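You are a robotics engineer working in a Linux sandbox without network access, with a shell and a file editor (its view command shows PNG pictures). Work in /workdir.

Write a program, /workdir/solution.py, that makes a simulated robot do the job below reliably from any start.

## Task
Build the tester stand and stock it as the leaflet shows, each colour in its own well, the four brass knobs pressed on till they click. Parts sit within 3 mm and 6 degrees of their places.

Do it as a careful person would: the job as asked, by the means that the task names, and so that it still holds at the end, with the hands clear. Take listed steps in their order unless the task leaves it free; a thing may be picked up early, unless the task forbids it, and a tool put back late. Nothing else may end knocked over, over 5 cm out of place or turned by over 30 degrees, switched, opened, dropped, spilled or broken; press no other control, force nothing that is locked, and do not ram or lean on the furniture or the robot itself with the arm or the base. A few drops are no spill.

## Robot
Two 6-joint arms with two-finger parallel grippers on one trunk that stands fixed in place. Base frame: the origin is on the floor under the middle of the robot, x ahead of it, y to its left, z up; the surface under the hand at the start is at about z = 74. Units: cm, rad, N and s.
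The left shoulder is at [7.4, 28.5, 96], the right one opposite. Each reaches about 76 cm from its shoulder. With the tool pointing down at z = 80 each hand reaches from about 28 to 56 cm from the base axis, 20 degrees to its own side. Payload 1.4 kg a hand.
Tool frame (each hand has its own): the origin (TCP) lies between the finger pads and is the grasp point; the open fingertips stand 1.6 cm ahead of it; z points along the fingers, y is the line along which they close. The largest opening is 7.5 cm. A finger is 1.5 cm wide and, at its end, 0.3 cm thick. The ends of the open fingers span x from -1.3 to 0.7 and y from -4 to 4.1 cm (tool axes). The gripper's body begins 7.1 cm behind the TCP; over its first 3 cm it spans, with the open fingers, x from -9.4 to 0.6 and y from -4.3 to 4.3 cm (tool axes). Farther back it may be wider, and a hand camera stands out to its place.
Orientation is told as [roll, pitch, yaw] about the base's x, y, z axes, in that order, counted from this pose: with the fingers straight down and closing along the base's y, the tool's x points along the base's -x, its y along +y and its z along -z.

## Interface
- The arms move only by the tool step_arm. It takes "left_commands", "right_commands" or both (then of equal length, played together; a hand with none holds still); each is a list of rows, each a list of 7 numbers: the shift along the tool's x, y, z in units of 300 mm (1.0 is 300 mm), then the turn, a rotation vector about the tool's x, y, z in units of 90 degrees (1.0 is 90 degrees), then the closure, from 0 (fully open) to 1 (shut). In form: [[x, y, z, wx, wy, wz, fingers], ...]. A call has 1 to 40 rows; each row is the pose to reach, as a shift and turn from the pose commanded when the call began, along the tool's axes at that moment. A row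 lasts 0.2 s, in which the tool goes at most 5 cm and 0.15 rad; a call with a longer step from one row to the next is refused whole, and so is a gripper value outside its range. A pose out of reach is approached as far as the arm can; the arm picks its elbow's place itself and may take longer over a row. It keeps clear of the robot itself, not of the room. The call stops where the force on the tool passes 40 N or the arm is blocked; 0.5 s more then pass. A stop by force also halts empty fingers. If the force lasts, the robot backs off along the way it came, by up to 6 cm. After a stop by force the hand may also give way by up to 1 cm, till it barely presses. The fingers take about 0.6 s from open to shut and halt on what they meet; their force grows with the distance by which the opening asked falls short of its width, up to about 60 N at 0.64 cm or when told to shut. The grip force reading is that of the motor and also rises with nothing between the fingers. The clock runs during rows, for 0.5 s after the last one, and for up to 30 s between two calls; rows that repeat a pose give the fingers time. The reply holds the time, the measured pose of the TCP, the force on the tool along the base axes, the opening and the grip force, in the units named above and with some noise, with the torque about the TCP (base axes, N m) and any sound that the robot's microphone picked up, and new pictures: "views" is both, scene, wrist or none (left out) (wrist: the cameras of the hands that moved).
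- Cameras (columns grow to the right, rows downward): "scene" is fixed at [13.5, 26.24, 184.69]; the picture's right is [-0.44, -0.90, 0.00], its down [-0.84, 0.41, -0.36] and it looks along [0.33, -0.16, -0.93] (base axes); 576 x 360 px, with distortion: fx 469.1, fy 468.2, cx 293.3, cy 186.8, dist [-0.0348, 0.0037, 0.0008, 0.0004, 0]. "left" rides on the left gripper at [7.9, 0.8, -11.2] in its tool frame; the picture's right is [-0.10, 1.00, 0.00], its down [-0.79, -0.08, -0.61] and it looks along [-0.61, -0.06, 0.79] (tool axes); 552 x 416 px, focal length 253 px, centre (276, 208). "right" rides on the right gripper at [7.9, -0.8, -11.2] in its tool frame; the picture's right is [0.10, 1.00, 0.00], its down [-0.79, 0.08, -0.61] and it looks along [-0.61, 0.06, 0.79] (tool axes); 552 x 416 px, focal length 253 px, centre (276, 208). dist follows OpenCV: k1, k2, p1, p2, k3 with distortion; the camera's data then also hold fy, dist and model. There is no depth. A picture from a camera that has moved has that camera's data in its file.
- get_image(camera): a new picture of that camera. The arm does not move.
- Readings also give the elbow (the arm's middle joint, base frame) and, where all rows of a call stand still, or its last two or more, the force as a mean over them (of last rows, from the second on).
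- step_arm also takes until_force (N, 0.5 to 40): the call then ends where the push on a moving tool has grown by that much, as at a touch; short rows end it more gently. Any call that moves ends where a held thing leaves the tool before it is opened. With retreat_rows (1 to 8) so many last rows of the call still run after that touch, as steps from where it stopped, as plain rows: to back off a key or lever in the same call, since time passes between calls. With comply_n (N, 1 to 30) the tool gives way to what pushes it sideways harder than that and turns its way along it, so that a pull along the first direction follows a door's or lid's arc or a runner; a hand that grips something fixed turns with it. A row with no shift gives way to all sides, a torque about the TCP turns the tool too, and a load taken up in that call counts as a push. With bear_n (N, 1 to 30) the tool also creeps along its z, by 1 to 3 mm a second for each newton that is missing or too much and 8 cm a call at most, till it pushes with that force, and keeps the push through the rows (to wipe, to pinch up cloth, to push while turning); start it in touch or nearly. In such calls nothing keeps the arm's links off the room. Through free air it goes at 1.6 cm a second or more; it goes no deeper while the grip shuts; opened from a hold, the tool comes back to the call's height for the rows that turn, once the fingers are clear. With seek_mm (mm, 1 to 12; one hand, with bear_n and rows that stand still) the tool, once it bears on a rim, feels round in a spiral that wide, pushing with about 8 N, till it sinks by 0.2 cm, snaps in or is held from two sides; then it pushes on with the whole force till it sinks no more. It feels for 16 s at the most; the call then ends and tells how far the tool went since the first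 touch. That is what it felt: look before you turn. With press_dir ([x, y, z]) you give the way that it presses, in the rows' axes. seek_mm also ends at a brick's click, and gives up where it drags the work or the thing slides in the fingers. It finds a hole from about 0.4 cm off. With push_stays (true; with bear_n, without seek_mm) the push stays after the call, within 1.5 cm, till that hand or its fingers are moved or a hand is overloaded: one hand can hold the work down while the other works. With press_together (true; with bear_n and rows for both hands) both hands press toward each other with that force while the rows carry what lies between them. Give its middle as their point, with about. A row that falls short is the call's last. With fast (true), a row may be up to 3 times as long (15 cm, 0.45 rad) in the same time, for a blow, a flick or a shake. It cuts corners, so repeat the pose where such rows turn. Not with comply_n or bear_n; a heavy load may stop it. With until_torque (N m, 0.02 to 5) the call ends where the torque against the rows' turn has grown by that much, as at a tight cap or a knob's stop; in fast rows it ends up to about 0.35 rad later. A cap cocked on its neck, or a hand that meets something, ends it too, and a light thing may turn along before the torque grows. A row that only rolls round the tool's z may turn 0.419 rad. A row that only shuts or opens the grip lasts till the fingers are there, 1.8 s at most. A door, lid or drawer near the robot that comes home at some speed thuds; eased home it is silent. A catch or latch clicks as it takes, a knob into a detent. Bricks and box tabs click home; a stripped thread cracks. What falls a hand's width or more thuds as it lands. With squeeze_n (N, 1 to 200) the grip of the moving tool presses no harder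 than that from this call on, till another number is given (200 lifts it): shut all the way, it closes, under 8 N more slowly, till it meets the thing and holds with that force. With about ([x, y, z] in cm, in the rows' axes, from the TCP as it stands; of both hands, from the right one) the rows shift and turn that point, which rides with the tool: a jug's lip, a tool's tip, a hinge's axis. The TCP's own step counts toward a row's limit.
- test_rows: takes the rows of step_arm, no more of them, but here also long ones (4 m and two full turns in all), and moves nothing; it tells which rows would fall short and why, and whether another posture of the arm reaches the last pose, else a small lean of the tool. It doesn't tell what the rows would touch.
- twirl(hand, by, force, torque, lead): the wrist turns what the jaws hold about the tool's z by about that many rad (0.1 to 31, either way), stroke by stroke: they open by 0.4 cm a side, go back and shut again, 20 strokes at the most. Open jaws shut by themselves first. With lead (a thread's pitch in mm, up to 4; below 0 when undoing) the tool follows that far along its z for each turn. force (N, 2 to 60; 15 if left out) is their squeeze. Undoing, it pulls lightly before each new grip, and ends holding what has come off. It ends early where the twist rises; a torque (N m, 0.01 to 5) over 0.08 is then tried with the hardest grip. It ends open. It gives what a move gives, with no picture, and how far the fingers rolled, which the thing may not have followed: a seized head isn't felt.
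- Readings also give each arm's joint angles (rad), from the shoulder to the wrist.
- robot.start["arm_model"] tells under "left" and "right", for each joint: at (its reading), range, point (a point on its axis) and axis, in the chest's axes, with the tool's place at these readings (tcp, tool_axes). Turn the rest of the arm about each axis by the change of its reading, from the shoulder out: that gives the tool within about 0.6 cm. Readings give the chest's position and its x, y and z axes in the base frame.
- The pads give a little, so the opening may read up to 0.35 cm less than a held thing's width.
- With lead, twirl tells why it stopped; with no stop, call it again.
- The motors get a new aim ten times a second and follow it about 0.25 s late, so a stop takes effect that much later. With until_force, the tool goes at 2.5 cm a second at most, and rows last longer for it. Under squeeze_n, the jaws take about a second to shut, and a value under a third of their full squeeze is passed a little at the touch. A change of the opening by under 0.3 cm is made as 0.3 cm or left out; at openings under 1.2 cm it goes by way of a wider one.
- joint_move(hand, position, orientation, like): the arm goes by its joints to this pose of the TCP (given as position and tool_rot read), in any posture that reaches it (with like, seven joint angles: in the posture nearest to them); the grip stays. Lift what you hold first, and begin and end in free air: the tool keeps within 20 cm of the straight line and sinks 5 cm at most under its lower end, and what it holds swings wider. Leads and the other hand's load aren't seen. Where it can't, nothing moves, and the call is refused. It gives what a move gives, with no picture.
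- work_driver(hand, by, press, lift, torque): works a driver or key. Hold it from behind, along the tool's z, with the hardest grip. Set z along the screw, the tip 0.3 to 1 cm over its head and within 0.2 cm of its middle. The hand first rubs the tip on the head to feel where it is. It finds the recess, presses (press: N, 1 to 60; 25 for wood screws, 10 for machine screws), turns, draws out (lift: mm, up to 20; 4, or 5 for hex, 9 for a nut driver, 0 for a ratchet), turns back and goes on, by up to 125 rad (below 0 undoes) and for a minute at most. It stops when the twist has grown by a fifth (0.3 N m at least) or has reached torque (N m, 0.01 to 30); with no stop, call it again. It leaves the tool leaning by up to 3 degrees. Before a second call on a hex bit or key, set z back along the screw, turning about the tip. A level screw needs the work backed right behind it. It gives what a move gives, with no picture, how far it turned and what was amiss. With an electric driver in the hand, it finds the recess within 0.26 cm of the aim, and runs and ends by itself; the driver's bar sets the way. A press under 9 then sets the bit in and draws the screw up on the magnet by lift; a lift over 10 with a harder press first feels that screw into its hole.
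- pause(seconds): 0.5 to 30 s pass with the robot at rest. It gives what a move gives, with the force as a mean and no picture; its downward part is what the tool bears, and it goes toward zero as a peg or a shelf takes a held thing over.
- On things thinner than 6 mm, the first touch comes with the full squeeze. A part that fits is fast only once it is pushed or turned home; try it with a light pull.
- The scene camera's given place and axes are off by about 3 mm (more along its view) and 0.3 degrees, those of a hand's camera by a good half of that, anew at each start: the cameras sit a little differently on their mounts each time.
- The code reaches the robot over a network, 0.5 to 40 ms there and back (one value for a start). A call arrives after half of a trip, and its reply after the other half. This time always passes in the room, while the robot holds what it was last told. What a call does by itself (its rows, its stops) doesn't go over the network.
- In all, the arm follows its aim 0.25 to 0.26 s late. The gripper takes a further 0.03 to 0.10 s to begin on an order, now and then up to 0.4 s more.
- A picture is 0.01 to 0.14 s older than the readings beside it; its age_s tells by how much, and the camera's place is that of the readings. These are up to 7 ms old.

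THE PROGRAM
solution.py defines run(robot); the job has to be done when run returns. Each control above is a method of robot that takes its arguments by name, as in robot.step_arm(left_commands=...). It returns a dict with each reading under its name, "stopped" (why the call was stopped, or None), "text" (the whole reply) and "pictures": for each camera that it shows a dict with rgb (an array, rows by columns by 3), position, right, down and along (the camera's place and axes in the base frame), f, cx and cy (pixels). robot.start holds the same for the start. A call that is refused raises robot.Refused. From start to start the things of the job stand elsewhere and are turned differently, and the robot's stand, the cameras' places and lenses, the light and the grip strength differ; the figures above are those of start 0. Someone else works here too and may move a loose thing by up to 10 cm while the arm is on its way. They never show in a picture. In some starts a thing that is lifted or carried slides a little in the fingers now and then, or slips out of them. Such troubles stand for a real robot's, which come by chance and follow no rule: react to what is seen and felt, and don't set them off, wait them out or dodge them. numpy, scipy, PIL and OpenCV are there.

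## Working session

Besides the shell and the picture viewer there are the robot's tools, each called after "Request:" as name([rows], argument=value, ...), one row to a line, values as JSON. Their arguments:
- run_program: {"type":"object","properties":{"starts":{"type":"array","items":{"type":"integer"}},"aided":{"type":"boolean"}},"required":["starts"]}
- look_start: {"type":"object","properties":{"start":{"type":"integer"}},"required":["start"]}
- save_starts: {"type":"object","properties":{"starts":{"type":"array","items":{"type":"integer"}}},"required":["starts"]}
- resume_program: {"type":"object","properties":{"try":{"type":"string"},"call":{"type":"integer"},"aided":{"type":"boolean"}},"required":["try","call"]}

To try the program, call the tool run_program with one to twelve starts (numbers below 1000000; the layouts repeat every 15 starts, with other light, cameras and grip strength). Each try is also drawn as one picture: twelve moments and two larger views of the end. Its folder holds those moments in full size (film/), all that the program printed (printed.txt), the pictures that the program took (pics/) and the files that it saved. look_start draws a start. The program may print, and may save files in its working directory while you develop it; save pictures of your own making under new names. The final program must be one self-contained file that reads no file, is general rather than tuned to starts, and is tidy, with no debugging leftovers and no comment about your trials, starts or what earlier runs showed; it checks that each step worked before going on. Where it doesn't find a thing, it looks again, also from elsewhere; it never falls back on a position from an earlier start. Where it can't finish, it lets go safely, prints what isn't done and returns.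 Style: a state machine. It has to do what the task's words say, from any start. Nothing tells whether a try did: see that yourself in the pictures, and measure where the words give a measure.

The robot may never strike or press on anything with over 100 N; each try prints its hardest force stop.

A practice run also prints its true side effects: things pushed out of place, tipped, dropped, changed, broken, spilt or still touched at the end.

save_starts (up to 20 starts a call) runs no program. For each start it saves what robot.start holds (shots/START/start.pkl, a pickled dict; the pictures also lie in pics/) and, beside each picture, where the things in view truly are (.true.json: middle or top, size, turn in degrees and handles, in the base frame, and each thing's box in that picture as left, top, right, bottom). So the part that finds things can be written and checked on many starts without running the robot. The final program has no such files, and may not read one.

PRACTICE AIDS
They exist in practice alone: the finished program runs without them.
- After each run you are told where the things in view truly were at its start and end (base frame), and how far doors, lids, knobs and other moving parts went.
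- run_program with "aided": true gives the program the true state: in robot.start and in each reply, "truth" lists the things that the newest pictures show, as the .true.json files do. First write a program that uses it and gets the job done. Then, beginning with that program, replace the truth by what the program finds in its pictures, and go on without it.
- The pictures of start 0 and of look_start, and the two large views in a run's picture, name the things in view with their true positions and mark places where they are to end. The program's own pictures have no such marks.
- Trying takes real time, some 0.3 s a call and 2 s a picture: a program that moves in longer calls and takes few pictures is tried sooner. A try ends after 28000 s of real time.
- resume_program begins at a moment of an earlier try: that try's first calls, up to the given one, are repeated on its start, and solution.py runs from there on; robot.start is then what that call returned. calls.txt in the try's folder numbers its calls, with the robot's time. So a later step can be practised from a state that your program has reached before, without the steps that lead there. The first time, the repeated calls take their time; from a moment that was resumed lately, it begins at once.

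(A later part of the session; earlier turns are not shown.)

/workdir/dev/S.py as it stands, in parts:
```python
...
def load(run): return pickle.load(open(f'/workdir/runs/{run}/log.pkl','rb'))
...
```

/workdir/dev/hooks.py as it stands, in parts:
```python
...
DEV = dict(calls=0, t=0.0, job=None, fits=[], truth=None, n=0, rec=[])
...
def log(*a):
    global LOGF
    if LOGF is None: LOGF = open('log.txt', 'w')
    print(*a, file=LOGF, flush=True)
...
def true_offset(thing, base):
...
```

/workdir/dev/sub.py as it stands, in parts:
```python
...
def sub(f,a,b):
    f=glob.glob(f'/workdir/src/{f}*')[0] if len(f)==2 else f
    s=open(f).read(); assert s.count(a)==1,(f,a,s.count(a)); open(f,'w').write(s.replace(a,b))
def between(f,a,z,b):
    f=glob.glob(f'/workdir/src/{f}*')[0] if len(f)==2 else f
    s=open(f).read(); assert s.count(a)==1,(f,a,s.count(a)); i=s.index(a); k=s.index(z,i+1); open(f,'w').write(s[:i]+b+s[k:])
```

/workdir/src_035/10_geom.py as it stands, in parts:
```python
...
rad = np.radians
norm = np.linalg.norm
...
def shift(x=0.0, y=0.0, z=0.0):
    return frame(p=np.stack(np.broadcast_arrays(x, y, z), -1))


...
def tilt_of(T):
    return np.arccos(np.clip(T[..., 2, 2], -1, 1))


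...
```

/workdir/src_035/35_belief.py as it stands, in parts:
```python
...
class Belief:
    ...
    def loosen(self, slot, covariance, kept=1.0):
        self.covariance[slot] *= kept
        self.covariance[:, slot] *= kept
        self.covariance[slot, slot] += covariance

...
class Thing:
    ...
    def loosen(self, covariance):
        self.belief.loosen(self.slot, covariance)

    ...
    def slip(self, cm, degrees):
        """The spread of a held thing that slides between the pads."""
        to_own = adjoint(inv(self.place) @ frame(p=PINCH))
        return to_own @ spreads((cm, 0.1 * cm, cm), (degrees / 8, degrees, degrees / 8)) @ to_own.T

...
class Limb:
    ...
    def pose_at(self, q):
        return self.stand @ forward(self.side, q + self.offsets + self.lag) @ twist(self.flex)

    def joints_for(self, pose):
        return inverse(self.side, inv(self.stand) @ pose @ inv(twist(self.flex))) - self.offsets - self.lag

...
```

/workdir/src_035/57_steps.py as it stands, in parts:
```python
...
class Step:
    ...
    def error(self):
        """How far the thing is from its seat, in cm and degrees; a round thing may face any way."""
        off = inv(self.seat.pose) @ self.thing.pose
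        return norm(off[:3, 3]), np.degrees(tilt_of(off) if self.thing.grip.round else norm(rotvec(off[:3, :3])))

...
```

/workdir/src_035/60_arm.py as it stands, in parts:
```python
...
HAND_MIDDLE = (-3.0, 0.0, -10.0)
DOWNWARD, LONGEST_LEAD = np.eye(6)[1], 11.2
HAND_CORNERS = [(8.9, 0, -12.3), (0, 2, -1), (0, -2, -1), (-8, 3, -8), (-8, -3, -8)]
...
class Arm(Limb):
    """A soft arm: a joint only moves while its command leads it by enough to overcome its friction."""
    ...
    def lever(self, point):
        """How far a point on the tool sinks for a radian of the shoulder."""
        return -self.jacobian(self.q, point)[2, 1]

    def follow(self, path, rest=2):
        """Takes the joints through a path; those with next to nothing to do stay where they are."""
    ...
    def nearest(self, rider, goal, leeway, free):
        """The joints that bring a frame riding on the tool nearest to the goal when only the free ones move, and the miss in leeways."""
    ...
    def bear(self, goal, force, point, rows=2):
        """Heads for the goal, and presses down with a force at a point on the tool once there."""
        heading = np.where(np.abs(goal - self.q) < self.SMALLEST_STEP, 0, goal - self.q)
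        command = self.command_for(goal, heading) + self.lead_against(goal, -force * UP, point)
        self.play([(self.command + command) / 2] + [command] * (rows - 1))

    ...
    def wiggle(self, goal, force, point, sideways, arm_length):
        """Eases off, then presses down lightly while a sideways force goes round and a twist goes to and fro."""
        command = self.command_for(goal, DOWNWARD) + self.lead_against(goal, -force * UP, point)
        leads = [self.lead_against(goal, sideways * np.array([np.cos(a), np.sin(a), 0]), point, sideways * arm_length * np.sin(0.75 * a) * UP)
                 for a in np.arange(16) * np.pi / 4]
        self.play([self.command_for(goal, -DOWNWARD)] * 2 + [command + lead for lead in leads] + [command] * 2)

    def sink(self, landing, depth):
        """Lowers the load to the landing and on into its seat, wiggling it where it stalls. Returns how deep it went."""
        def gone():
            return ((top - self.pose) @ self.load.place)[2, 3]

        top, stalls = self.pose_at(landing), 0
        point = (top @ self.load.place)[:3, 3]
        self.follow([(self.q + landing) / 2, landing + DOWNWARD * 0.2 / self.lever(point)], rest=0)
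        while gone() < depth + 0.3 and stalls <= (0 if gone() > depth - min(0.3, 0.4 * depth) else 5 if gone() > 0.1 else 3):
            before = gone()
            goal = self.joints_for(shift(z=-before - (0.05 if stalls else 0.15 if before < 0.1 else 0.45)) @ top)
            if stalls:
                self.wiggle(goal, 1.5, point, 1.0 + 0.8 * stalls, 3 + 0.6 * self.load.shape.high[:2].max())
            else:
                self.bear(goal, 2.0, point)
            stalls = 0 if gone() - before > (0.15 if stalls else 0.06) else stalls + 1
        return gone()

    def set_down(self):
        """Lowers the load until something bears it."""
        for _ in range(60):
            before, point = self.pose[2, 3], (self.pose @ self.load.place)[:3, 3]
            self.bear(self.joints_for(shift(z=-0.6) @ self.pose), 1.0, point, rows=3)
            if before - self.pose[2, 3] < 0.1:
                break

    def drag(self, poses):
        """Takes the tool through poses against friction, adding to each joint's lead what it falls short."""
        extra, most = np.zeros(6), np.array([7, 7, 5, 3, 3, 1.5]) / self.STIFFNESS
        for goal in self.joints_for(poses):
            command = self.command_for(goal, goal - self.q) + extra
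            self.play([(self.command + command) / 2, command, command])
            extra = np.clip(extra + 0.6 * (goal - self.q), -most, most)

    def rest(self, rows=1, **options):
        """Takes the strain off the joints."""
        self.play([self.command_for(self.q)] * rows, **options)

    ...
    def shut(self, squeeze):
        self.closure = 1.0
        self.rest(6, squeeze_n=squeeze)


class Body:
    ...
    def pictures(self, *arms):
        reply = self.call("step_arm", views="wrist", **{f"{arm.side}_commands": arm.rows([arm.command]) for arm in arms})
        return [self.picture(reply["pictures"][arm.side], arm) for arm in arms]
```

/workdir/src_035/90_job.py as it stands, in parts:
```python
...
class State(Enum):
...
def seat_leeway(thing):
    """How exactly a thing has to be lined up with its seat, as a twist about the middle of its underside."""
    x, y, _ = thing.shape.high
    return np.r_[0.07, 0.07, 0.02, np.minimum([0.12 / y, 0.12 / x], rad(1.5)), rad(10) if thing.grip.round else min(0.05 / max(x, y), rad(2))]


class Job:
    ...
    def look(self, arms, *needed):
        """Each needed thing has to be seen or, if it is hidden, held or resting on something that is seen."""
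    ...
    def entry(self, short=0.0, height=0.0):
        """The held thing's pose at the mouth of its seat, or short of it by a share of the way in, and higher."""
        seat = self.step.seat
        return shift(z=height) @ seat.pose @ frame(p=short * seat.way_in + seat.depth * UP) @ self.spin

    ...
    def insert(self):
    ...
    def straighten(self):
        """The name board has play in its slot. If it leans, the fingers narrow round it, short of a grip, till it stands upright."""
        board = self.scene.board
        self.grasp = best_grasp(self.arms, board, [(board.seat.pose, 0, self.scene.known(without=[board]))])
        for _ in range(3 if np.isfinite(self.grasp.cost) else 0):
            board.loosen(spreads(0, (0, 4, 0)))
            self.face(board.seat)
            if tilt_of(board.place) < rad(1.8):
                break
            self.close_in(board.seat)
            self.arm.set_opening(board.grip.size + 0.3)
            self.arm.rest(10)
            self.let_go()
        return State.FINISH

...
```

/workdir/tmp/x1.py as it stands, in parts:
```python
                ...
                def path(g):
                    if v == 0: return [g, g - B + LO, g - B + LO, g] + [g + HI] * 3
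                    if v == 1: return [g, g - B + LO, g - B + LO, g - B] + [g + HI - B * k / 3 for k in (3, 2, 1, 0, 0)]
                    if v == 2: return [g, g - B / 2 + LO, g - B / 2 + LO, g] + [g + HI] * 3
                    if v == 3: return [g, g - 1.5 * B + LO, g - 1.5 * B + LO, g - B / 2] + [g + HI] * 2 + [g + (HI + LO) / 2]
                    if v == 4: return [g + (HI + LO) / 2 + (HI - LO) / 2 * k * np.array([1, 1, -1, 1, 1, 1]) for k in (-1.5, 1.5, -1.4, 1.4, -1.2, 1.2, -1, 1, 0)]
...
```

```bash
cd /workdir && cat dev/sub.py && python3 - <<'EOF'
import sys; sys.path.insert(0,'dev')
from sub import *
between('60','    def sink(self, landing, depth):','    def set_down(self):','''    def sink(self, landing, depth):
        """Lowers the load to the landing and on into its seat, wiggling it where it stalls. Returns how deep it went.

        A hand that strays meanwhile is brought back, which also rights a load that has caught in its seat and turned in the fingers.
        """
        def offset():
            return ((self.pose - top) @ self.load.place)[:3, 3]

        def gone():
            return -offset()[2]

        top, stalls = self.pose_at(landing), 0
        point = (top @ self.load.place)[:3, 3]
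        self.follow([(self.q + landing) / 2, landing + DOWNWARD * 0.2 / self.lever(point)], rest=0)
        while gone() < depth + 0.3 and stalls <= (0 if gone() > depth - min(0.3, 0.4 * depth) else 5 if gone() > 0.1 else 3):
            before = gone()
            goal = self.joints_for(shift(z=-before - (0.05 if stalls else 0.15 if before < 0.1 else 0.45)) @ top)
            if stalls:
                self.wiggle(goal, 1.5, point, 1.0 + 0.8 * stalls, 3 + 0.6 * self.load.shape.high[:2].max())
            else:
                self.bear(goal, 2.0, point)
            if norm(offset()[:2]) > MOST_STRAY:
                self.drag(np.array([shift(z=-gone()) @ top] * 5))
            stalls = 0 if gone() - before > (0.15 if stalls else 0.06) else stalls + 1
        return gone()

''')
sub('60','DOWNWARD, LONGEST_LEAD = np.eye(6)[1], 11.2','DOWNWARD, LONGEST_LEAD, MOST_STRAY = np.eye(6)[1], 11.2, 0.4')
sub('90','if tilt_of(board.place) < rad(1.8):','if tilt_of(board.place) < rad(1.1):')
EOF
sed -n '/def sink/,/def set_down/p' src/60_arm.py | tail -8; cat dev/build.py; python3 dev/build.py from=035_start66:562 stop=600
```

```text
import glob
def sub(f,a,b):
    f=glob.glob(f'/workdir/src/{f}*')[0] if len(f)==2 else f
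    s=open(f).read(); assert s.count(a)==1,(f,a,s.count(a)); open(f,'w').write(s.replace(a,b))
def between(f,a,z,b):
    f=glob.glob(f'/workdir/src/{f}*')[0] if len(f)==2 else f
    s=open(f).read(); assert s.count(a)==1,(f,a,s.count(a)); i=s.index(a); k=s.index(z,i+1); open(f,'w').write(s[:i]+b+s[k:])
            else:
                self.bear(goal, 2.0, point)
            if norm(offset()[:2]) > MOST_STRAY:
                self.drag(np.array([shift(z=-gone()) @ top] * 5))
            stalls = 0 if gone() - before > (0.15 if stalls else 0.06) else stalls + 1
        return gone()

    def set_down(self):
# build.py [final] [stop=N] [from=RUN:CALL] [extra=file] [nopics]
import sys,glob,base64,os
os.chdir('/workdir'); A=dict((a.split('=')+[1])[:2] for a in sys.argv[1:])
s=''.join(open(f).read() for f in sorted(glob.glob('src/*.py')))
if 'final' not in A:
    s+=open('dev/hooks.py').read()
    if 'stop' in A: s+=f"STOP_AT = {A['stop']}\n"
    if 'nopics' in A: s+="SAVE_PICS = False\n"
    if 'from' in A:
        run,c=A['from'].split(':'); f=max(glob.glob(f'runs/{run}/s{int(c):04d}_*.pkl'),key=lambda f:('_plan' in f,os.path.getmtime(f))); print(f)
        s+=f"SNAPSHOT, FIRST_CALL = {base64.b64encode(open(f,'rb').read())!r}, {c}\n"
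    if 'extra' in A: s+=open(A['extra']).read()
open('solution.py','w').write(s); compile(s,'solution.py','exec'); print(len(s.split('\n')),'lines')
runs/035_start66/s0562_insert.pkl
2404 lines
```

Request:
resume_program(try="035_start66", call=562, aided=true)

```text
start 66: the program ran to its end; ended at 1179 s after 11 calls; force stops 0; side effects: none; picture: runs/036_start66/film.png
truly, at the start (base frame, cm): tester stand base middle [45.4, -2.8, 75.2], turned -91.0 degrees; stepped side panel middle [64.0, 20.0, 80.2], turned -91.0 degrees; stepped side panel middle [63.9, 14.5, 80.2], turned -91.0 degrees; plain shelf middle [35.9, 31.2, 74.7], turned -100.0 degrees; slotted shelf middle [51.8, 34.0, 74.7], turned -87.0 degrees; name board middle [62.6, 30.3, 80.6], turned -91.0 degrees; pink tester middle [47.0, -29.7, 78.1], turned 108.0 degrees; purple tester middle [33.3, -22.3, 78.1], turned -101.0 degrees; red tester middle [45.7, -38.5, 78.1], turned 172.0 degrees; green tester middle [33.6, -38.2, 78.1], turned -11.0 degrees; orange tester middle [40.7, -24.4, 78.1], turned 84.0 degrees; blue tester middle [40.0, -30.4, 78.1], turned -36.0 degrees; blotter holder middle [58.2, -26.8, 78.8], turned -79.0 degrees; blotter holder middle [59.0, -31.3, 78.8], turned -79.0 degrees; blotter holder middle [59.9, -35.7, 78.8], turned -79.0 degrees; blotter holder middle [60.8, -40.1, 78.8], turned -79.0 degrees
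truly, at the end (base frame, cm): tester stand base middle [45.4, -2.8, 75.2], turned -91.0 degrees; stepped side panel middle [48.7, 9.7, 80.4], turned -91.0 degrees; stepped side panel middle [48.2, -15.3, 80.4], turned -91.0 degrees; plain shelf middle [45.5, -2.7, 80.1], turned -91.0 degrees; slotted shelf middle [51.1, -2.8, 84.5], turned -91.0 degrees; name board middle [53.0, -2.8, 90.3], turned -91.0 degrees; pink tester middle [45.6, 4.3, 84.0], turned 150.0 degrees; purple tester middle [45.4, -2.7, 84.0], turned -127.0 degrees; red tester middle [45.3, -9.7, 84.0], turned -155.0 degrees; green tester middle [50.5, 4.2, 88.4], turned 83.0 degrees; orange tester middle [50.3, -2.8, 88.4], turned 99.0 degrees; blue tester middle [50.2, -9.8, 88.4], turned -37.0 degrees; blotter holder middle [38.6, -12.6, 79.4], turned -90.0 degrees; blotter holder middle [38.7, -8.6, 79.4], turned -89.0 degrees; blotter holder middle [38.7, -4.6, 79.4], turned -92.0 degrees; blotter holder middle [60.7, -40.2, 78.8], turned -78.0 degrees
stopped for development
```

```bash
cd /workdir && cat runs/036_start66/log.txt | cut -c1-220
```

```text
== c562 t1167 INSERT blotter holder (3)
  c563 1167.9 r sink.follow n2 dq[ 1 23  2  2  1  1] p[39.11 -5.08 79.55] w1.13 F[0.3, -0.2, 1.6] 
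  c564 1168.8 r sink.bear n2 dq[ -1   5   4 -10  -2  -2] p[39.1 -5.1 79.3] w1.13 F[-0.4, 0.5, 3.1] 
  c565 1169.7 r sink.bear n2 dq[ -1  17   4 -16   1   2] p[39.07 -5.12 78.64] w1.13 F[0.1, 1.0, 2.6] 
  c566 1170.6 r sink.bear n2 dq[  0   6   5 -13   1   0] p[39.09 -5.12 78.35] w1.13 F[1.4, 0.9, 8.5] 
  c567 1171.5 r sink.bear n2 dq[ 0  1 -1  0  0  0] p[39.08 -5.13 78.32] w1.13 F[-2.7, -2.1, 8.2] 
     sunk 1.17 of 1.2
  c568 1172.3 r insert.rest n1 dq[ 0 -2 -1  1 -1  0] p[39.1  -5.1  78.34] w1.13 F[0.0, 1.4, 2.8] 
   pic c569 l: base 0.70/1023/0.5 [-0.  -0.3 -0.1  0.1 -0.  -0. ]
   pic c569 r: base 0.82/662/0.2 [-0.   0.1 -0.  -0.  -0.1 -0. ]
      true [-6.67 -1.92  5.4 ] z[75.2, 83.6] yaw-1 est [-6.62 -2.    5.46] yaw1.0
     error blotter holder [-0.3 -0.1  0.6 -0.2  0.2  1. ] [0.07 1.08]
== c569 t1173 RELEASE blotter holder (3)
  c570 1174.4 r let_go.rest n1 dq[0 0 0 0 0 0] p[39.1  -5.1  78.35] w1.13 F[1.4, 0.9, 0.6] 
  c571 1175.7 r let_go.rest n3 dq[0 0 0 0 0 0] p[39.1  -5.1  78.35] w2.62 F[1.4, 0.5, -0.1] 
  c572 1178.2 r straight.follow n10 dq[  18 -168  -26  203   10   16] p[37.69 -5.52 84.54] w2.62 F[0.5, 0.1, -3.7] 
   pic c573 l: base 0.72/1418/0.6 [ 0.5  0.3 -0.1  0.1 -0.1  0.1]; blotter 0.65/89/0.6 [ 0.4  0.  -1.  -0.1 -0.4 -0.5]; !blotter 0.67/89/0.5 [ 0.7 -1.1 -1.4 -0.3 -0.6 -3. ]
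   pic c573 r: base 0.82/1051/0.4 [ 0.3  0.   0.2 -0.1  0.   0. ]; blotter 0.81/93/0.3 [ 0.1 -0.  -0.1  0.4 -0.2  0.2]
      true [-6.67 -1.92  5.4 ] z[75.2, 83.6] yaw-1 est [-6.61 -2.    5.37] yaw0.9
     error blotter holder [-0.1  0.  -0.3  0.  -0.   0.9] [0.03 0.94]
== c573 t1179 PLAN blotter holder (2)
== end c573 t1179
```

```bash
cd /workdir && cat dev/hooks.py; cat dev/R.py
```

```text
# ======================= development hooks (never in the final program)
import pickle, io, os, sys, time, base64, zlib, traceback
np.set_printoptions(precision=2, suppress=True, linewidth=200)
DEV = dict(calls=0, t=0.0, job=None, fits=[], truth=None, n=0, rec=[])
LOGF = None
def log(*a):
    global LOGF
    if LOGF is None: LOGF = open('log.txt', 'w')
    print(*a, file=LOGF, flush=True)
def mr(q): return np.round(np.asarray(q) * 1000).astype(int)
def tw(x): return np.r_[x[:3] * 10, np.degrees(x[3:])].round(1)
_call = Body.call
def call(self, control, **kw):
    DEV['calls'] += 1
    q0 = {a.side: a.q for a in self.arms}
    r = _call(self, control, **kw)
    DEV['t'] = r['time_s']
    if r.get('pictures'): DEV['truth'] = r.get('truth'); DEV['raw'] = r['pictures']
    who = sys._getframe(1).f_code.co_name
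    if who == 'play':
        f = sys._getframe(2)
        who = f.f_code.co_name
        if who in ('follow', 'bear', 'rest'): who = f.f_back.f_code.co_name + '.' + who
    extra = [l for l in r['text'].split('\n') if 'heard' in l or 'click' in l or 'thud' in l or 'reach' in l or 'short' in l]
    for a in self.arms:
        rows = kw.get(a.side + '_commands')
        if (rows is not None and who != 'pictures' or kw.get('hand') == a.side) and (not DEV.get('quiet') or r['stopped'] or extra):
            log(f"  c{DEV['calls']} {r['time_s']:.1f} {a.side[0]} {who} n{len(rows or [])} dq{mr(a.q - q0[a.side])} p{a.pose[:3, 3]} w{a.width} F{r[a.side + '_contact_force']}", r['stopped'] or '', *extra)
    DEV['rec'].append(dict(n=DEV['calls'], who=who, kw=kw, r={k: v for k, v in r.items() if k not in ('pictures',)}, q={a.side: a.q for a in self.arms}, cmd={a.side: a.command for a in self.arms}))
    return r
Body.call = call
_approach = Arm.approach
def approach(self, goal):
    free = ''.join(str(j) for j in range(6) if goal[j] != self.q[j]); DEV['quiet'] = True
    try: _approach(self, goal)
    finally: DEV['quiet'] = False
    log(f"  c{DEV['calls']} app {free} left{mr(goal - self.q)} {((self.pose_at(goal) - self.pose)[:3, 3] * 10).round(1)} drift{mr(self.drift)}")
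Arm.approach = approach
_miss = Arm.miss
def miss(self, rider, goal, leeway, hover):
    m = _miss(self, rider, goal, leeway, hover)
    if sys._getframe(1).f_code.co_name != 'aim':
        q = self.nearest(rider, goal, leeway, [1] if hover else [])[0]
        log(f"     miss {m:.1f} {tw(untwist(inv(self.pose_at(q) @ rider) @ goal))} h{(self.pose @ rider - goal)[2, 3]:.2f}")
    return m
Arm.miss = miss
_sink = Arm.sink
def sink(self, *a):
    d = _sink(self, *a); log(f"     sunk {d:.2f} of {a[1]}"); return d
Arm.sink = sink
_run = Fit.run
def frun(self):
    _run(self); DEV['fits'].append(self); self.ok = False; self.who = sys._getframe(1).f_code.co_name; return self
Fit.run = frun
_accept = Fit.accept
def accept(self, *a):
    self.ok = True; _accept(self, *a)
Fit.accept = accept
def flush_fits(needed=()):
    pics = {}
    for f in DEV['fits']: pics.setdefault(id(f.picture), []).append(f)
    for fs in pics.values():
        pic = fs[0].picture; side = pic.camera.carrier.side; k = 2
        msg = ('; '.join(f"{'' if f.ok else '!'}{'?' * (f.who == 'find')}{f.thing.name[:7]} {f.share:.2f}/{f.count}/{f.surprise:.1f}" + (f" {tw(f.x)}" if f.thing in needed else '') for f in fs if (f.thing in needed or f.who == 'find' and f.ok or f.who != 'find' and (not f.ok or f.surprise > 3))))
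        if msg: log(f"   pic c{pic.number} {side[0]}:", msg)
        if SAVE_PICS:
            im = cv2.resize(cv2.cvtColor(np.clip(pic.colour * pic.white, 0, 255).astype(np.uint8), cv2.COLOR_RGB2BGR), None, fx=k, fy=k, interpolation=cv2.INTER_CUBIC)
            for f in {f.thing: f for f in fs if f.ok or f.who != 'find'}.values():
                if not len(f.edges): continue
                P, px, n = pic.project(f.relative, f.edges); s = pic.shows(px) & (P[:, 2] > 1)
                if not s.any(): continue
                o, c = pic.nearest_edges(px[s], n[s], 1.5)
                for q, oo, cc in zip(px[s], o, c):
                    cv2.circle(im, tuple(((q + .5) * k - .5).round().astype(int).tolist()), 1, ((0, 255, 0) if f.ok else (255, 255, 0)) if abs(oo) < .8 and cc > .1 else (0, 0, 255), -1)
            cv2.imwrite(f"o{pic.number:04d}{side[0]}{'' if not os.path.exists(f'o{pic.number:04d}{side[0]}.jpg') else 'b'}.jpg", im, [cv2.IMWRITE_JPEG_QUALITY, 88])
    DEV['fits'] = []
_pictures = Body.pictures
def pictures(self, *arms):
    flush_fits()
    P = _pictures(self, *arms)
    for p in P: p.number = DEV['calls']
    if SAVE_PICS: pickle.dump((dumps(DEV['job']), {k: {a: b for a, b in v.items() if a != 'rgb'} for k, v in DEV['raw'].items()}, DEV['truth']), open(f"b{DEV['calls']:04d}.pkl", 'wb'))
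    return P
Body.pictures = pictures
def true_offset(thing, base):
    T = DEV['truth'] or []
    def tp(t):
        m = [u for u in T if u['name'].endswith(t.name)]
        return min(m, key=lambda u: norm(t.pose[:2, 3] - u['centre'][:2])) if m else None
    a, b = tp(thing), tp(base)
    if a and b:
        B = flat(*b['centre'][:2], rad(b['yaw'] + 90)); B = B if abs(yaw_of(B)) < 1.6 else B @ frame(rot_z(np.pi))
        mid = apply(inv(base.pose) @ thing.pose, (thing.shape.low + thing.shape.high) / 2)
        return f"true {apply(inv(B), np.array(a['centre']))} z{a['foot_top_z']} yaw{a['yaw'] - b['yaw']:.0f} est {mid} yaw{np.degrees(yaw_of(inv(base.pose) @ thing.pose)):.1f}"
_look = Job.look
def look(self, arms, *needed):
    try: return _look(self, arms, *needed)
    finally:
        flush_fits(needed)
        if needed and DEV['truth']:
            s = true_offset(needed[0], self.scene.base)
            if s: log('     ', s)
Job.look = look
_error = Step.error
def error(self):
    e = _error(self); log(f"     error {self.thing.name} {tw(untwist(inv(self.seat.pose) @ self.thing.pose))} {np.round(e, 2)}"); return e
Step.error = error
def constants():
    return {k: v for k, v in globals().items() if isinstance(v, (Shape, Grip))}
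def dumps(job):
    names = {id(v): k for k, v in constants().items()}
    names.update({id(t.shape): 'tester:' + c for c, t in job.scene.testers.items()}); names[id(job.body.robot)] = 'robot'
    class P(pickle.Pickler):
        def persistent_id(s, o):
            if isinstance(o, type) and globals().get(o.__name__) is o and o.__module__ == Job.__module__: return 'class:' + o.__name__
            return 'state:' + o.name if isinstance(o, State) else names.get(id(o))
    f = io.BytesIO(); P(f, 2).dump(job); return zlib.compress(f.getvalue())
def loads(data, robot):
    class U(pickle.Unpickler):
        def persistent_load(s, k):
            kind, _, name = k.partition(':')
            return robot if k == 'robot' else tester_bottle(name) if kind == 'tester' else globals()[name] if kind == 'class' else State[name] if kind == 'state' else globals()[k]
    return U(io.BytesIO(zlib.decompress(data))).load()
class Stop(BaseException): pass
def wrap_state(name):
    inner = getattr(Job, name)
    def state(self):
        what = self.steps[0].thing.name if self.steps else ''
        left = len(self.steps) if self.asked else 99
        log(f"== c{DEV['calls']} t{DEV['t']:.0f} {name.upper()} {what} ({left})" + (f" TROUBLE {self.trouble}" if name == 'recover' else ''))
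        open(f"s{DEV['calls']:04d}_{name}.pkl", 'wb').write(dumps(self))
        if name == 'plan' and left <= STOP_AT: raise Stop
        t0 = time.process_time()
        try: nxt = inner(self)
        finally: flush_fits()
        if name == 'put_back': log(f"     seat {self.step.seat.pose[:3, 3]} lying {on_its_side(self.step.seat.pose)} cost {self.grasp.cost:.1f} cpu {time.process_time() - t0:.1f}")
        if name.startswith('plan') and nxt in (State.PICK, State.SHOVE):
            g = self.grasp if nxt is State.PICK else self.shoving.grasp
            log(f"     {g.arm.side} cost {g.cost:.1f} pinch {apply(g.holds[0], PINCH)} pitch {np.degrees(np.arccos(-g.holds[0][2, 2])):.0f} cpu {time.process_time() - t0:.1f}",
                '' if nxt is State.PICK else f"shove {g.thing.name} {tw(untwist(inv(g.thing.pose) @ self.shoving.pose))}")
        if name == 'shove': log(f"     shove left {tw(untwist(inv(self.shoving.thing.pose) @ self.shoving.pose))}")
        if name == 'read_leaflet': log('    ', [s.thing.name for s in self.steps if 'tester' in s.thing.name])
        return nxt
    setattr(Job, name, state)
for _s in State:
    if _s is not State.DONE: wrap_state(_s.name.lower())
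def run(robot):
    if SNAPSHOT:
        job = loads(base64.b64decode(SNAPSHOT), robot); job.body.read(robot.start); DEV['calls'] = FIRST_CALL; DEV['t'] = robot.start['time_s']
    else: job = Job(robot)
    DEV['job'] = job
    try:
        PREPARE(job)
        job.run()
    except Stop: print('stopped for development')
    except Exception: log(traceback.format_exc()); print(traceback.format_exc()[-600:])
    log(f"== end c{DEV['calls']} t{DEV['t']:.0f}")
    pickle.dump(DEV['rec'], open('rec.pkl', 'wb'))
def PREPARE(job): pass
SNAPSHOT, FIRST_CALL, STOP_AT, SAVE_PICS = None, 0, -1, True
# offline replay: job,pics,truth = at(run,call)
exec(open('/workdir/dev/S.py').read())
import os,json
exec(open('/workdir/dev/hooks.py').read())
LOGF=sys.stdout; os.makedirs('/workdir/tmp/o',exist_ok=True)
def png_for(d,side,meta):
    for f in sorted(glob.glob(f'{d}/pics/*_{side}.json')):
        j=json.load(open(f))
        if j.get('age_s')==meta.get('age_s') and np.allclose(j['position'],meta['position']): return f[:-4]+'png'
def at(run,call):
    d=f'/workdir/runs/{run}'; data,raw,truth=pickle.load(open(f'{d}/b{call:04d}.pkl','rb')); job=loads(data,None); pics={}
    for side,meta in raw.items():
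        arm=getattr(job.body,side); rgb=cv2.cvtColor(cv2.imread(png_for(d,side,meta)),cv2.COLOR_BGR2RGB)
        pics[side]=job.body.picture(dict(meta,rgb=rgb),arm); pics[side].number=call
    DEV['truth']=truth; DEV['job']=job
    return job,pics,truth
def show(needed=(),scale=.7,cols=2,crop=None):
    os.chdir('/workdir/tmp/o')
    for f in glob.glob('*.jpg'): os.remove(f)
    flush_fits(needed); mont(sorted(glob.glob('*.jpg')),'/workdir/tmp/m.png',scale,cols,crop=crop); os.chdir('/workdir')
Thing.settled=False
Thing.last_seen=None
Arm.shunned=[]
```

```bash
cd /workdir && python3 - <<'EOF'
import pickle
rec=pickle.load(open('runs/035_start66/rec.pkl','rb'))
c=[r for r in rec if r['n']==568][0]
open('tmp/x_pivot.py','w').write(f'''
def PREPARE(job):
    arm=job.arm; arm.command=np.array({list(map(float,c['cmd']['right']))}); DEV['calls']=567
    thing=job.step.thing
    landing=arm.nearest(thing.place, job.entry(), seat_leeway(thing), [0,1,2,3,4,5])[0]
    f=Arm.follow; Arm.follow=lambda *a,**k: None
    arm.sink(landing, job.step.seat.depth); Arm.follow=f
    arm.rest(); thing.loosen(thing.slip(0.08,1.5)); job.look(job.arms, thing, job.scene.base); job.step.error()
    job.state=State.RELEASE
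''')
EOF
python3 dev/build.py from=035_start66:562 stop=600 extra=tmp/x_pivot.py
```

```text
runs/035_start66/s0562_insert.pkl
2413 lines
```

Request:
resume_program(try="035_start66", call=567, aided=true)

```text
start 66: the program ran to its end; ended at 1202 s after 17 calls; force stops 0; side effects: none; picture: runs/037_start66/film.png
truly, at the start (base frame, cm): tester stand base middle [45.4, -2.8, 75.2], turned -91.0 degrees; stepped side panel middle [64.0, 20.0, 80.2], turned -91.0 degrees; stepped side panel middle [63.9, 14.5, 80.2], turned -91.0 degrees; plain shelf middle [35.9, 31.2, 74.7], turned -100.0 degrees; slotted shelf middle [51.8, 34.0, 74.7], turned -87.0 degrees; name board middle [62.6, 30.3, 80.6], turned -91.0 degrees; pink tester middle [47.0, -29.7, 78.1], turned 108.0 degrees; purple tester middle [33.3, -22.3, 78.1], turned -101.0 degrees; red tester middle [45.7, -38.5, 78.1], turned 172.0 degrees; green tester middle [33.6, -38.2, 78.1], turned -11.0 degrees; orange tester middle [40.7, -24.4, 78.1], turned 84.0 degrees; blue tester middle [40.0, -30.4, 78.1], turned -36.0 degrees; blotter holder middle [58.2, -26.8, 78.8], turned -79.0 degrees; blotter holder middle [59.0, -31.3, 78.8], turned -79.0 degrees; blotter holder middle [59.9, -35.7, 78.8], turned -79.0 degrees; blotter holder middle [60.8, -40.1, 78.8], turned -79.0 degrees
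truly, at the end (base frame, cm): tester stand base middle [45.4, -2.8, 75.2], turned -91.0 degrees; stepped side panel middle [48.7, 9.7, 80.4], turned -91.0 degrees; stepped side panel middle [48.2, -15.3, 80.4], turned -91.0 degrees; plain shelf middle [45.5, -2.7, 80.1], turned -91.0 degrees; slotted shelf middle [51.1, -2.8, 84.5], turned -91.0 degrees; name board middle [53.0, -2.8, 90.3], turned -91.0 degrees; pink tester middle [45.6, 4.3, 84.0], turned 150.0 degrees; purple tester middle [45.4, -2.7, 84.0], turned -127.0 degrees; red tester middle [45.3, -9.7, 84.0], turned -155.0 degrees; green tester middle [50.5, 4.2, 88.4], turned 83.0 degrees; orange tester middle [50.3, -2.8, 88.4], turned 99.0 degrees; blue tester middle [50.2, -9.8, 88.4], turned -37.0 degrees; blotter holder middle [38.6, -12.6, 79.4], turned -90.0 degrees; blotter holder middle [38.7, -8.6, 79.4], turned -89.0 degrees; blotter holder middle [38.8, -4.7, 79.4], turned -92.0 degrees; blotter holder middle [60.7, -40.2, 78.8], turned -78.0 degrees
stopped for development
```

```bash
cd /workdir && cat runs/037_start66/log.txt | cut -c1-220
```

```text
  c568 1176.7 r sink.bear n2 dq[ 3 -3  2  0  2 11] p[39.35 -4.84 79.43] w1.13 F[0.7, 1.0, 4.7] 
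  c569 1181.3 r wiggle n20 dq[  1   0   3 -16  -5   7] p[39.51 -4.58 79.44] w1.13 F[0.4, 0.3, 4.6] 
  c570 1182.5 r drag n3 dq[-5 -5  0 17  0 -3] p[39.28 -4.78 79.53] w1.13 F[4.9, 3.4, -1.8] 
  c571 1183.6 r drag n3 dq[ 6 -1  4  0  2  3] p[39.15 -4.86 79.46] w1.13 F[0.2, 0.1, 2.2] 
  c572 1184.7 r drag n3 dq[-6  1 -2  5 -4 -4] p[39.08 -4.88 79.47] w1.13 F[-3.1, -1.9, 0.2] 
  c573 1185.8 r drag n3 dq[ 6  0 -2 13  7  1] p[38.93 -5.09 79.44] w1.13 F[-1.9, -2.2, 1.4] 
  c574 1187.0 r drag n3 dq[ -6   0   8 -16  -4  -5] p[38.99 -5.08 79.33] w1.13 F[-0.6, 0.6, 2.7] 
  c575 1191.5 r wiggle n20 dq[ 0  8 -1 -5  3  5] p[39.03 -5.07 79.09] w1.13 F[-2.1, -1.4, 2.0] 
  c576 1192.4 r sink.bear n2 dq[ -1  18   3 -18   0  -1] p[39.08 -5.1  78.41] w1.13 F[0.2, 1.6, 2.3] 
  c577 1193.3 r sink.bear n2 dq[ 2  1  3 -6  1  0] p[39.1  -5.12 78.31] w1.13 F[-0.6, 0.8, 8.1] 
  c578 1194.2 r sink.bear n2 dq[ 0 -1  1 -2 -1  1] p[39.11 -5.11 78.29] w1.13 F[-1.7, -0.8, 7.9] 
     sunk 1.20 of 1.2
  c579 1195.0 r PREPARE.rest n1 dq[ 1 -2  0 -1  0 -1] p[39.09 -5.09 78.29] w1.13 F[0.1, 0.7, 1.2] 
   pic c580 l: base 0.69/1044/1.1 [ 1.1  0.9 -0.4  0.2 -0.1  0.1]
   pic c580 r: base 0.82/652/0.5 [-0.4  0.3  0.2 -0.  -0.1  0. ]
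      true [-6.67 -2.02  5.4 ] z[75.2, 83.6] yaw-1 est [-6.59 -2.02  5.4 ] yaw0.0
     error blotter holder [ 0.2 -0.2  0.  -0.  -0.1  0. ] [0.02 0.12]
== c580 t1196 RELEASE blotter holder (3)
  c581 1197.0 r let_go.rest n1 dq[0 0 0 0 0 0] p[39.14 -5.12 78.29] w1.13 F[1.8, 0.5, -0.3] 
  c582 1198.4 r let_go.rest n3 dq[0 0 0 0 0 0] p[39.14 -5.11 78.3 ] w2.62 F[0.8, 1.9, -1.1] 
  c583 1200.9 r straight.follow n10 dq[  19 -170  -27  207    9   19] p[37.66 -5.52 84.52] w2.62 F[0.1, -1.4, -3.6] 
   pic c584 l: base 0.72/1416/0.5 [ 0.4  0.2  0.1  0.  -0.   0.1]; blotter 0.69/89/0.5 [-0.8 -0.2 -0.4 -0.2  0.3 -0.5]
   pic c584 r: base 0.83/1062/0.6 [ 0.6  0.  -0.1 -0.   0.1 -0. ]; blotter 0.75/93/0.6 [0.2 0.1 0.3 0.2 0.1 0.3]
      true [-6.57 -2.01  5.4 ] z[75.2, 83.6] yaw-1 est [-6.62 -2.02  5.39] yaw-0.0
     error blotter holder [-0.3 -0.2 -0.1  0.1  0.  -0. ] [0.03 0.13]
== c584 t1202 PLAN blotter holder (2)
== end c584 t1202
```

```bash
cd /workdir && cat > tmp/x_pivot.py <<'EOF'

def PREPARE(job):
    arm=job.arm
    thing=job.step.thing
    landing=arm.nearest(thing.place, job.entry(), seat_leeway(thing), [1])[0]
    top=arm.pose_at(landing)
    arm.sink(landing, -0.05)
    log('gone', (top-arm.pose)[:3,3])
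    arm.drag(np.array([shift(-0.95,-0.2,-0.6) @ top]*5))
    log('gone', (top-arm.pose)[:3,3])
    job.body.pictures(*job.arms); log(true_offset(thing, job.scene.base))
    f=Arm.follow; Arm.follow=lambda *a,**k: None
    arm.sink(landing, job.step.seat.depth); Arm.follow=f
    arm.rest(); thing.loosen(thing.slip(0.08,1.5)); job.look(job.arms, thing, job.scene.base); job.step.error()
    job.state=State.RELEASE
EOF
python3 dev/build.py from=035_start66:562 stop=600 extra=tmp/x_pivot.py
```

```text
runs/035_start66/s0562_insert.pkl
2419 lines
```

Request:
resume_program(try="035_start66", call=562, aided=true)

```text
start 66: the program ran to its end; ended at 1185 s after 17 calls; force stops 0; side effects: none; picture: runs/038_start66/film.png
truly, at the start (base frame, cm): tester stand base middle [45.4, -2.8, 75.2], turned -91.0 degrees; stepped side panel middle [64.0, 20.0, 80.2], turned -91.0 degrees; stepped side panel middle [63.9, 14.5, 80.2], turned -91.0 degrees; plain shelf middle [35.9, 31.2, 74.7], turned -100.0 degrees; slotted shelf middle [51.8, 34.0, 74.7], turned -87.0 degrees; name board middle [62.6, 30.3, 80.6], turned -91.0 degrees; pink tester middle [47.0, -29.7, 78.1], turned 108.0 degrees; purple tester middle [33.3, -22.3, 78.1], turned -101.0 degrees; red tester middle [45.7, -38.5, 78.1], turned 172.0 degrees; green tester middle [33.6, -38.2, 78.1], turned -11.0 degrees; orange tester middle [40.7, -24.4, 78.1], turned 84.0 degrees; blue tester middle [40.0, -30.4, 78.1], turned -36.0 degrees; blotter holder middle [58.2, -26.8, 78.8], turned -79.0 degrees; blotter holder middle [59.0, -31.3, 78.8], turned -79.0 degrees; blotter holder middle [59.9, -35.7, 78.8], turned -79.0 degrees; blotter holder middle [60.8, -40.1,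 78.8], turned -79.0 degrees
truly, at the end (base frame, cm): tester stand base middle [45.4, -2.8, 75.2], turned -91.0 degrees; stepped side panel middle [48.7, 9.7, 80.4], turned -91.0 degrees; stepped side panel middle [48.2, -15.3, 80.4], turned -91.0 degrees; plain shelf middle [45.5, -2.7, 80.1], turned -91.0 degrees; slotted shelf middle [51.1, -2.8, 84.5], turned -91.0 degrees; name board middle [53.0, -2.8, 90.3], turned -91.0 degrees; pink tester middle [45.6, 4.3, 84.0], turned 150.0 degrees; purple tester middle [45.4, -2.7, 84.0], turned -127.0 degrees; red tester middle [45.3, -9.7, 84.0], turned -155.0 degrees; green tester middle [50.5, 4.2, 88.4], turned 83.0 degrees; orange tester middle [50.3, -2.8, 88.4], turned 99.0 degrees; blue tester middle [50.2, -9.8, 88.4], turned -37.0 degrees; blotter holder middle [38.6, -12.6, 79.4], turned -90.0 degrees; blotter holder middle [38.7, -8.6, 79.4], turned -89.0 degrees; blotter holder middle [38.7, -4.7, 79.4], turned -91.0 degrees; blotter holder middle [60.7, -40.2, 78.8], turned -78.0 degrees
stopped for development
```

```bash
cd /workdir && cat runs/038_start66/log.txt | cut -c1-220
```

```text
  c563 1167.8 r sink.follow n2 dq[ 1 24  2  1  1  1] p[39.1  -5.09 79.52] w1.13 F[0.1, -0.9, 2.2] 
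  c564 1168.8 r sink.bear n2 dq[-2  7  1 -8 -1  0] p[39.11 -5.1  79.24] w1.13 F[0.8, -0.6, 3.3] 
     sunk 0.25 of -0.05
gone [0.03 0.02 0.25]
  c565 1169.9 r drag n3 dq[  9 -15  51 -70  17   9] p[38.99 -5.1  78.88] w1.13 F[6.3, 3.1, -3.1] 
  c566 1171.1 r drag n3 dq[ 0 -6 -2  8 -4  4] p[38.96 -5.1  79.09] w1.13 F[3.1, 0.2, -4.1] 
  c567 1172.2 r drag n3 dq[  1   2 -15  27  -1  -2] p[38.91 -5.08 79.33] w1.13 F[-1.6, -3.5, 1.0] 
  c568 1173.3 r drag n3 dq[ 1  0  2  0 -2  3] p[38.86 -5.05 79.32] w1.13 F[3.7, 0.3, 3.6] 
  c569 1174.4 r drag n3 dq[ -1   1   7 -13   0  -5] p[38.86 -5.1  79.19] w1.13 F[4.5, 1.1, 2.4] 
gone [0.28 0.02 0.3 ]
true [-6.77 -2.02  6.3 ] z[76.1, 84.5] yaw0 est [-6.9  -1.99  6.29] yaw0.7
  c571 1176.1 r sink.bear n2 dq[-11  35 -24   8  -7  -8] p[39.07 -5.1  78.37] w1.13 F[-3.7, -2.0, 0.7] 
  c572 1177.0 r sink.bear n2 dq[-2  4 -5  4 -3  3] p[39.1  -5.1  78.31] w1.13 F[-5.3, -2.2, 6.0] 
  c573 1178.0 r sink.bear n2 dq[ 1  0  0 -1 -1 -2] p[39.09 -5.1  78.31] w1.13 F[-1.8, -1.0, 7.7] 
     sunk 1.25 of 1.2
  c574 1178.8 r PREPARE.rest n1 dq[ 0 -3  3 -3  2  0] p[39.09 -5.1  78.28] w1.13 F[1.5, 1.3, 1.1] 
   pic c575 l: base 0.69/1028/0.5 [ 0.7  0.1 -0.2  0.1 -0.   0.1]
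   pic c575 r: base 0.82/650/0.5 [-0.5  0.  -0.3 -0.  -0.  -0.1]
      true [-6.67 -1.92  5.4 ] z[75.2, 83.6] yaw0 est [-6.6 -2.   5.4] yaw0.9
     error blotter holder [-0.  -0.2  0.  -0.3  0.   0.9] [0.02 0.98]
== c575 t1180 RELEASE blotter holder (3)
  c576 1180.8 r let_go.rest n1 dq[-1  0  0  0  0 -1] p[39.14 -5.13 78.3 ] w1.13 F[2.0, 2.1, -0.4] 
  c577 1182.1 r let_go.rest n3 dq[0 0 0 0 0 0] p[39.14 -5.12 78.31] w2.62 F[2.4, 3.2, 0.2] 
  c578 1184.7 r straight.follow n10 dq[  18 -171  -27  204   11   18] p[37.8  -5.57 84.59] w2.62 F[1.4, -0.8, -3.7] 
   pic c579 l: base 0.71/1415/1.2 [ 0.6  0.7  0.  -0.  -0.   0.1]; blotter 0.62/89/0.4 [-0.5 -0.1 -0.2 -0.6  0.3 -0.5]; !blotter 0.64/90/1.3 [-2.  -1.4  0.1 -3.   3.5 -0.6]
   pic c579 r: base 0.81/1065/0.7 [ 0.6  0.1  0.3 -0.  -0.  -0. ]; blotter 0.78/93/0.4 [ 0.2 -0.1 -0.   0.3 -0.1  0.2]
      true [-6.67 -2.02  5.4 ] z[75.2, 83.6] yaw0 est [-6.6  -2.02  5.38] yaw0.8
     error blotter holder [-0.3 -0.3 -0.2 -0.2  0.3  0.8] [0.05 0.93]
== c579 t1185 PLAN blotter holder (2)
== end c579 t1185
```

```bash
cd /workdir && cat > tmp/x_pivot.py <<'EOF'

def PREPARE(job):
    arm=job.arm
    thing=job.step.thing
    landing=arm.nearest(thing.place, job.entry(), seat_leeway(thing), [1])[0]
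    top=arm.pose_at(landing)
    arm.follow([(arm.q + landing) / 2, landing + DOWNWARD * 0.2 / arm.lever(top[:3,3])], rest=0)
    log('gone', (top-arm.pose)[:3,3])
    arm.shut(4)
    arm.drag(np.array([shift(-0.5,-0.1,-0.2) @ top]*2+[shift(-0.95,-0.2,-0.6) @ top]*3))
    arm.shut(25)
    log('gone', (top-arm.pose)[:3,3])
    job.body.pictures(*job.arms); log(true_offset(thing, job.scene.base))
    f=Arm.follow; Arm.follow=lambda *a,**k: None
    arm.sink(landing, job.step.seat.depth); Arm.follow=f
    arm.rest(); thing.loosen(thing.slip(0.08,1.5)); job.look(job.arms, thing, job.scene.base); job.step.error()
    job.state=State.RELEASE
EOF
python3 dev/build.py from=035_start66:562 stop=600 extra=tmp/x_pivot.py
```

```text
runs/035_start66/s0562_insert.pkl
2421 lines
```

Request:
resume_program(try="035_start66", call=562, aided=true)

```text
start 66: the program ran to its end; ended at 1188 s after 18 calls; force stops 0; side effects: none; picture: runs/039_start66/film.png
truly, at the start (base frame, cm): tester stand base middle [45.4, -2.8, 75.2], turned -91.0 degrees; stepped side panel middle [64.0, 20.0, 80.2], turned -91.0 degrees; stepped side panel middle [63.9, 14.5, 80.2], turned -91.0 degrees; plain shelf middle [35.9, 31.2, 74.7], turned -100.0 degrees; slotted shelf middle [51.8, 34.0, 74.7], turned -87.0 degrees; name board middle [62.6, 30.3, 80.6], turned -91.0 degrees; pink tester middle [47.0, -29.7, 78.1], turned 108.0 degrees; purple tester middle [33.3, -22.3, 78.1], turned -101.0 degrees; red tester middle [45.7, -38.5, 78.1], turned 172.0 degrees; green tester middle [33.6, -38.2, 78.1], turned -11.0 degrees; orange tester middle [40.7, -24.4, 78.1], turned 84.0 degrees; blue tester middle [40.0, -30.4, 78.1], turned -36.0 degrees; blotter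 holder middle [58.2, -26.8, 78.8], turned -79.0 degrees; blotter holder middle [59.0, -31.3, 78.8], turned -79.0 degrees; blotter holder middle [59.9, -35.7, 78.8], turned -79.0 degrees; blotter holder middle [60.8, -40.1, 78.8], turned -79.0 degrees
truly, at the end (base frame, cm): tester stand base middle [45.4, -2.8, 75.2], turned -91.0 degrees; stepped side panel middle [48.7, 9.7, 80.4], turned -91.0 degrees; stepped side panel middle [48.2, -15.3, 80.4], turned -91.0 degrees; plain shelf middle [45.5, -2.7, 80.1], turned -91.0 degrees; slotted shelf middle [51.1, -2.8, 84.5], turned -91.0 degrees; name board middle [53.0, -2.8, 90.3], turned -91.0 degrees; pink tester middle [45.6, 4.3, 84.0], turned 150.0 degrees; purple tester middle [45.4, -2.7, 84.0], turned -127.0 degrees; red tester middle [45.3, -9.7, 84.0], turned -155.0 degrees; green tester middle [50.5, 4.2, 88.4], turned 83.0 degrees; orange tester middle [50.3, -2.8, 88.4], turned 99.0 degrees; blue tester middle [50.2, -9.8, 88.4], turned -37.0 degrees; blotter holder middle [38.6, -12.6, 79.4], turned -90.0 degrees; blotter holder middle [38.7, -8.6, 79.4], turned -89.0 degrees; blotter holder middle [38.7, -4.6, 79.4], turned -91.0 degrees; blotter holder middle [60.7, -40.2, 78.8], turned -78.0 degrees
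stopped for development
```

```bash
cd /workdir && cat runs/039_start66/log.txt | cut -c1-220
```

```text
  c563 1167.9 r PREPARE.follow n2 dq[ 0 25  2  0  0  0] p[39.09 -5.11 79.46] w1.13 F[0.5, -0.6, 2.2] 
gone [0.05 0.03 0.04]
  c564 1169.6 r shut.rest n6 dq[ 0 -1 -1  1  0  1] p[39.1  -5.12 79.46] w1.13 F[2.1, 1.6, -1.4] 
  c565 1170.7 r drag n3 dq[  5  -5  23 -34  12   6] p[39.06 -5.13 79.19] w1.13 F[5.9, 3.8, -2.6] 
  c566 1171.8 r drag n3 dq[ 2 -6  5 -3 -2 -2] p[38.99 -5.09 79.31] w1.13 F[6.2, 4.0, -3.7] 
  c567 1172.9 r drag n3 dq[  0  -4  11 -14  -2   2] p[38.93 -5.1  79.26] w1.13 F[6.4, 2.7, -3.0] 
  c568 1174.0 r drag n3 dq[ 1  2  3 -5  1  5] p[38.87 -5.06 79.2 ] w1.13 F[4.2, 0.3, 2.1] 
  c569 1175.2 r drag n3 dq[ 1  0  3 -3  2 -2] p[38.81 -5.04 79.14] w1.13 F[4.4, 0.0, 1.9] 
  c570 1176.9 r shut.rest n6 dq[-3 -1  0 -5  7  2] p[38.96 -5.05 79.18] w1.13 F[0.0, 0.6, -0.6] 
gone [ 0.18 -0.03  0.31]
true [-6.77 -2.02  6.3 ] z[76.1, 84.5] yaw0 est [-6.79 -1.97  6.29] yaw0.6
  c572 1178.6 r sink.bear n2 dq[ -6  37 -30  21 -10 -10] p[39.06 -5.05 78.4 ] w1.13 F[-4.7, -2.5, 0.5] 
  c573 1179.5 r sink.bear n2 dq[-1  3  1 -3 -2  3] p[39.07 -5.06 78.31] w1.13 F[-3.4, -2.0, 7.4] 
  c574 1180.4 r sink.bear n2 dq[ 0  0  1 -1 -2  0] p[39.04 -5.02 78.3 ] w1.13 F[-3.7, -3.4, 7.3] 
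     sunk 1.20 of 1.2
  c575 1181.2 r PREPARE.rest n1 dq[ 1 -1 -1  0  3 -1] p[39.05 -5.02 78.3 ] w1.13 F[0.8, 2.2, 1.5] 
   pic c576 l: base 0.69/1030/0.5 [ 0.7 -0.1 -0.3  0.1 -0.1  0.1]
   pic c576 r: base 0.82/652/0.6 [-0.6  0.5  0.2 -0.  -0.   0. ]
      true [-6.67 -1.92  5.4 ] z[75.2, 83.6] yaw0 est [-6.62 -1.96  5.41] yaw1.0
     error blotter holder [-0.1  0.1  0.1 -0.3 -0.1  1. ] [0.02 1.03]
== c576 t1182 RELEASE blotter holder (3)
  c577 1183.0 r let_go.rest n1 dq[0 0 0 0 0 0] p[39.11 -5.07 78.3 ] w1.13 F[1.5, 1.7, -0.2] 
  c578 1184.4 r let_go.rest n3 dq[0 0 0 0 0 0] p[39.1  -5.06 78.3 ] w2.62 F[2.0, 3.0, -0.3] 
  c579 1186.9 r straight.follow n10 dq[  18 -168  -26  201   10   16] p[37.76 -5.51 84.46] w2.62 F[0.6, -0.7, -3.8] 
   pic c580 l: base 0.71/1409/0.5 [-0.4 -0.2 -0.1  0.  -0.  -0.1]; blotter 0.76/87/0.7 [-1.  -0.1 -0.4 -0.5  0.6 -0.5]
   pic c580 r: base 0.83/1052/0.8 [ 0.8 -0.1  0.1 -0.1 -0.  -0. ]; blotter 0.84/93/0.8 [ 0.6  0.   0.2  0.7 -0.4  0.2]
      true [-6.67 -1.92  5.4 ] z[75.2, 83.6] yaw0 est [-6.64 -1.99  5.37] yaw0.9
     error blotter holder [-0.5  0.1 -0.3 -0.   0.2  0.9] [0.06 0.91]
== c580 t1188 PLAN blotter holder (2)
== end c580 t1188
```

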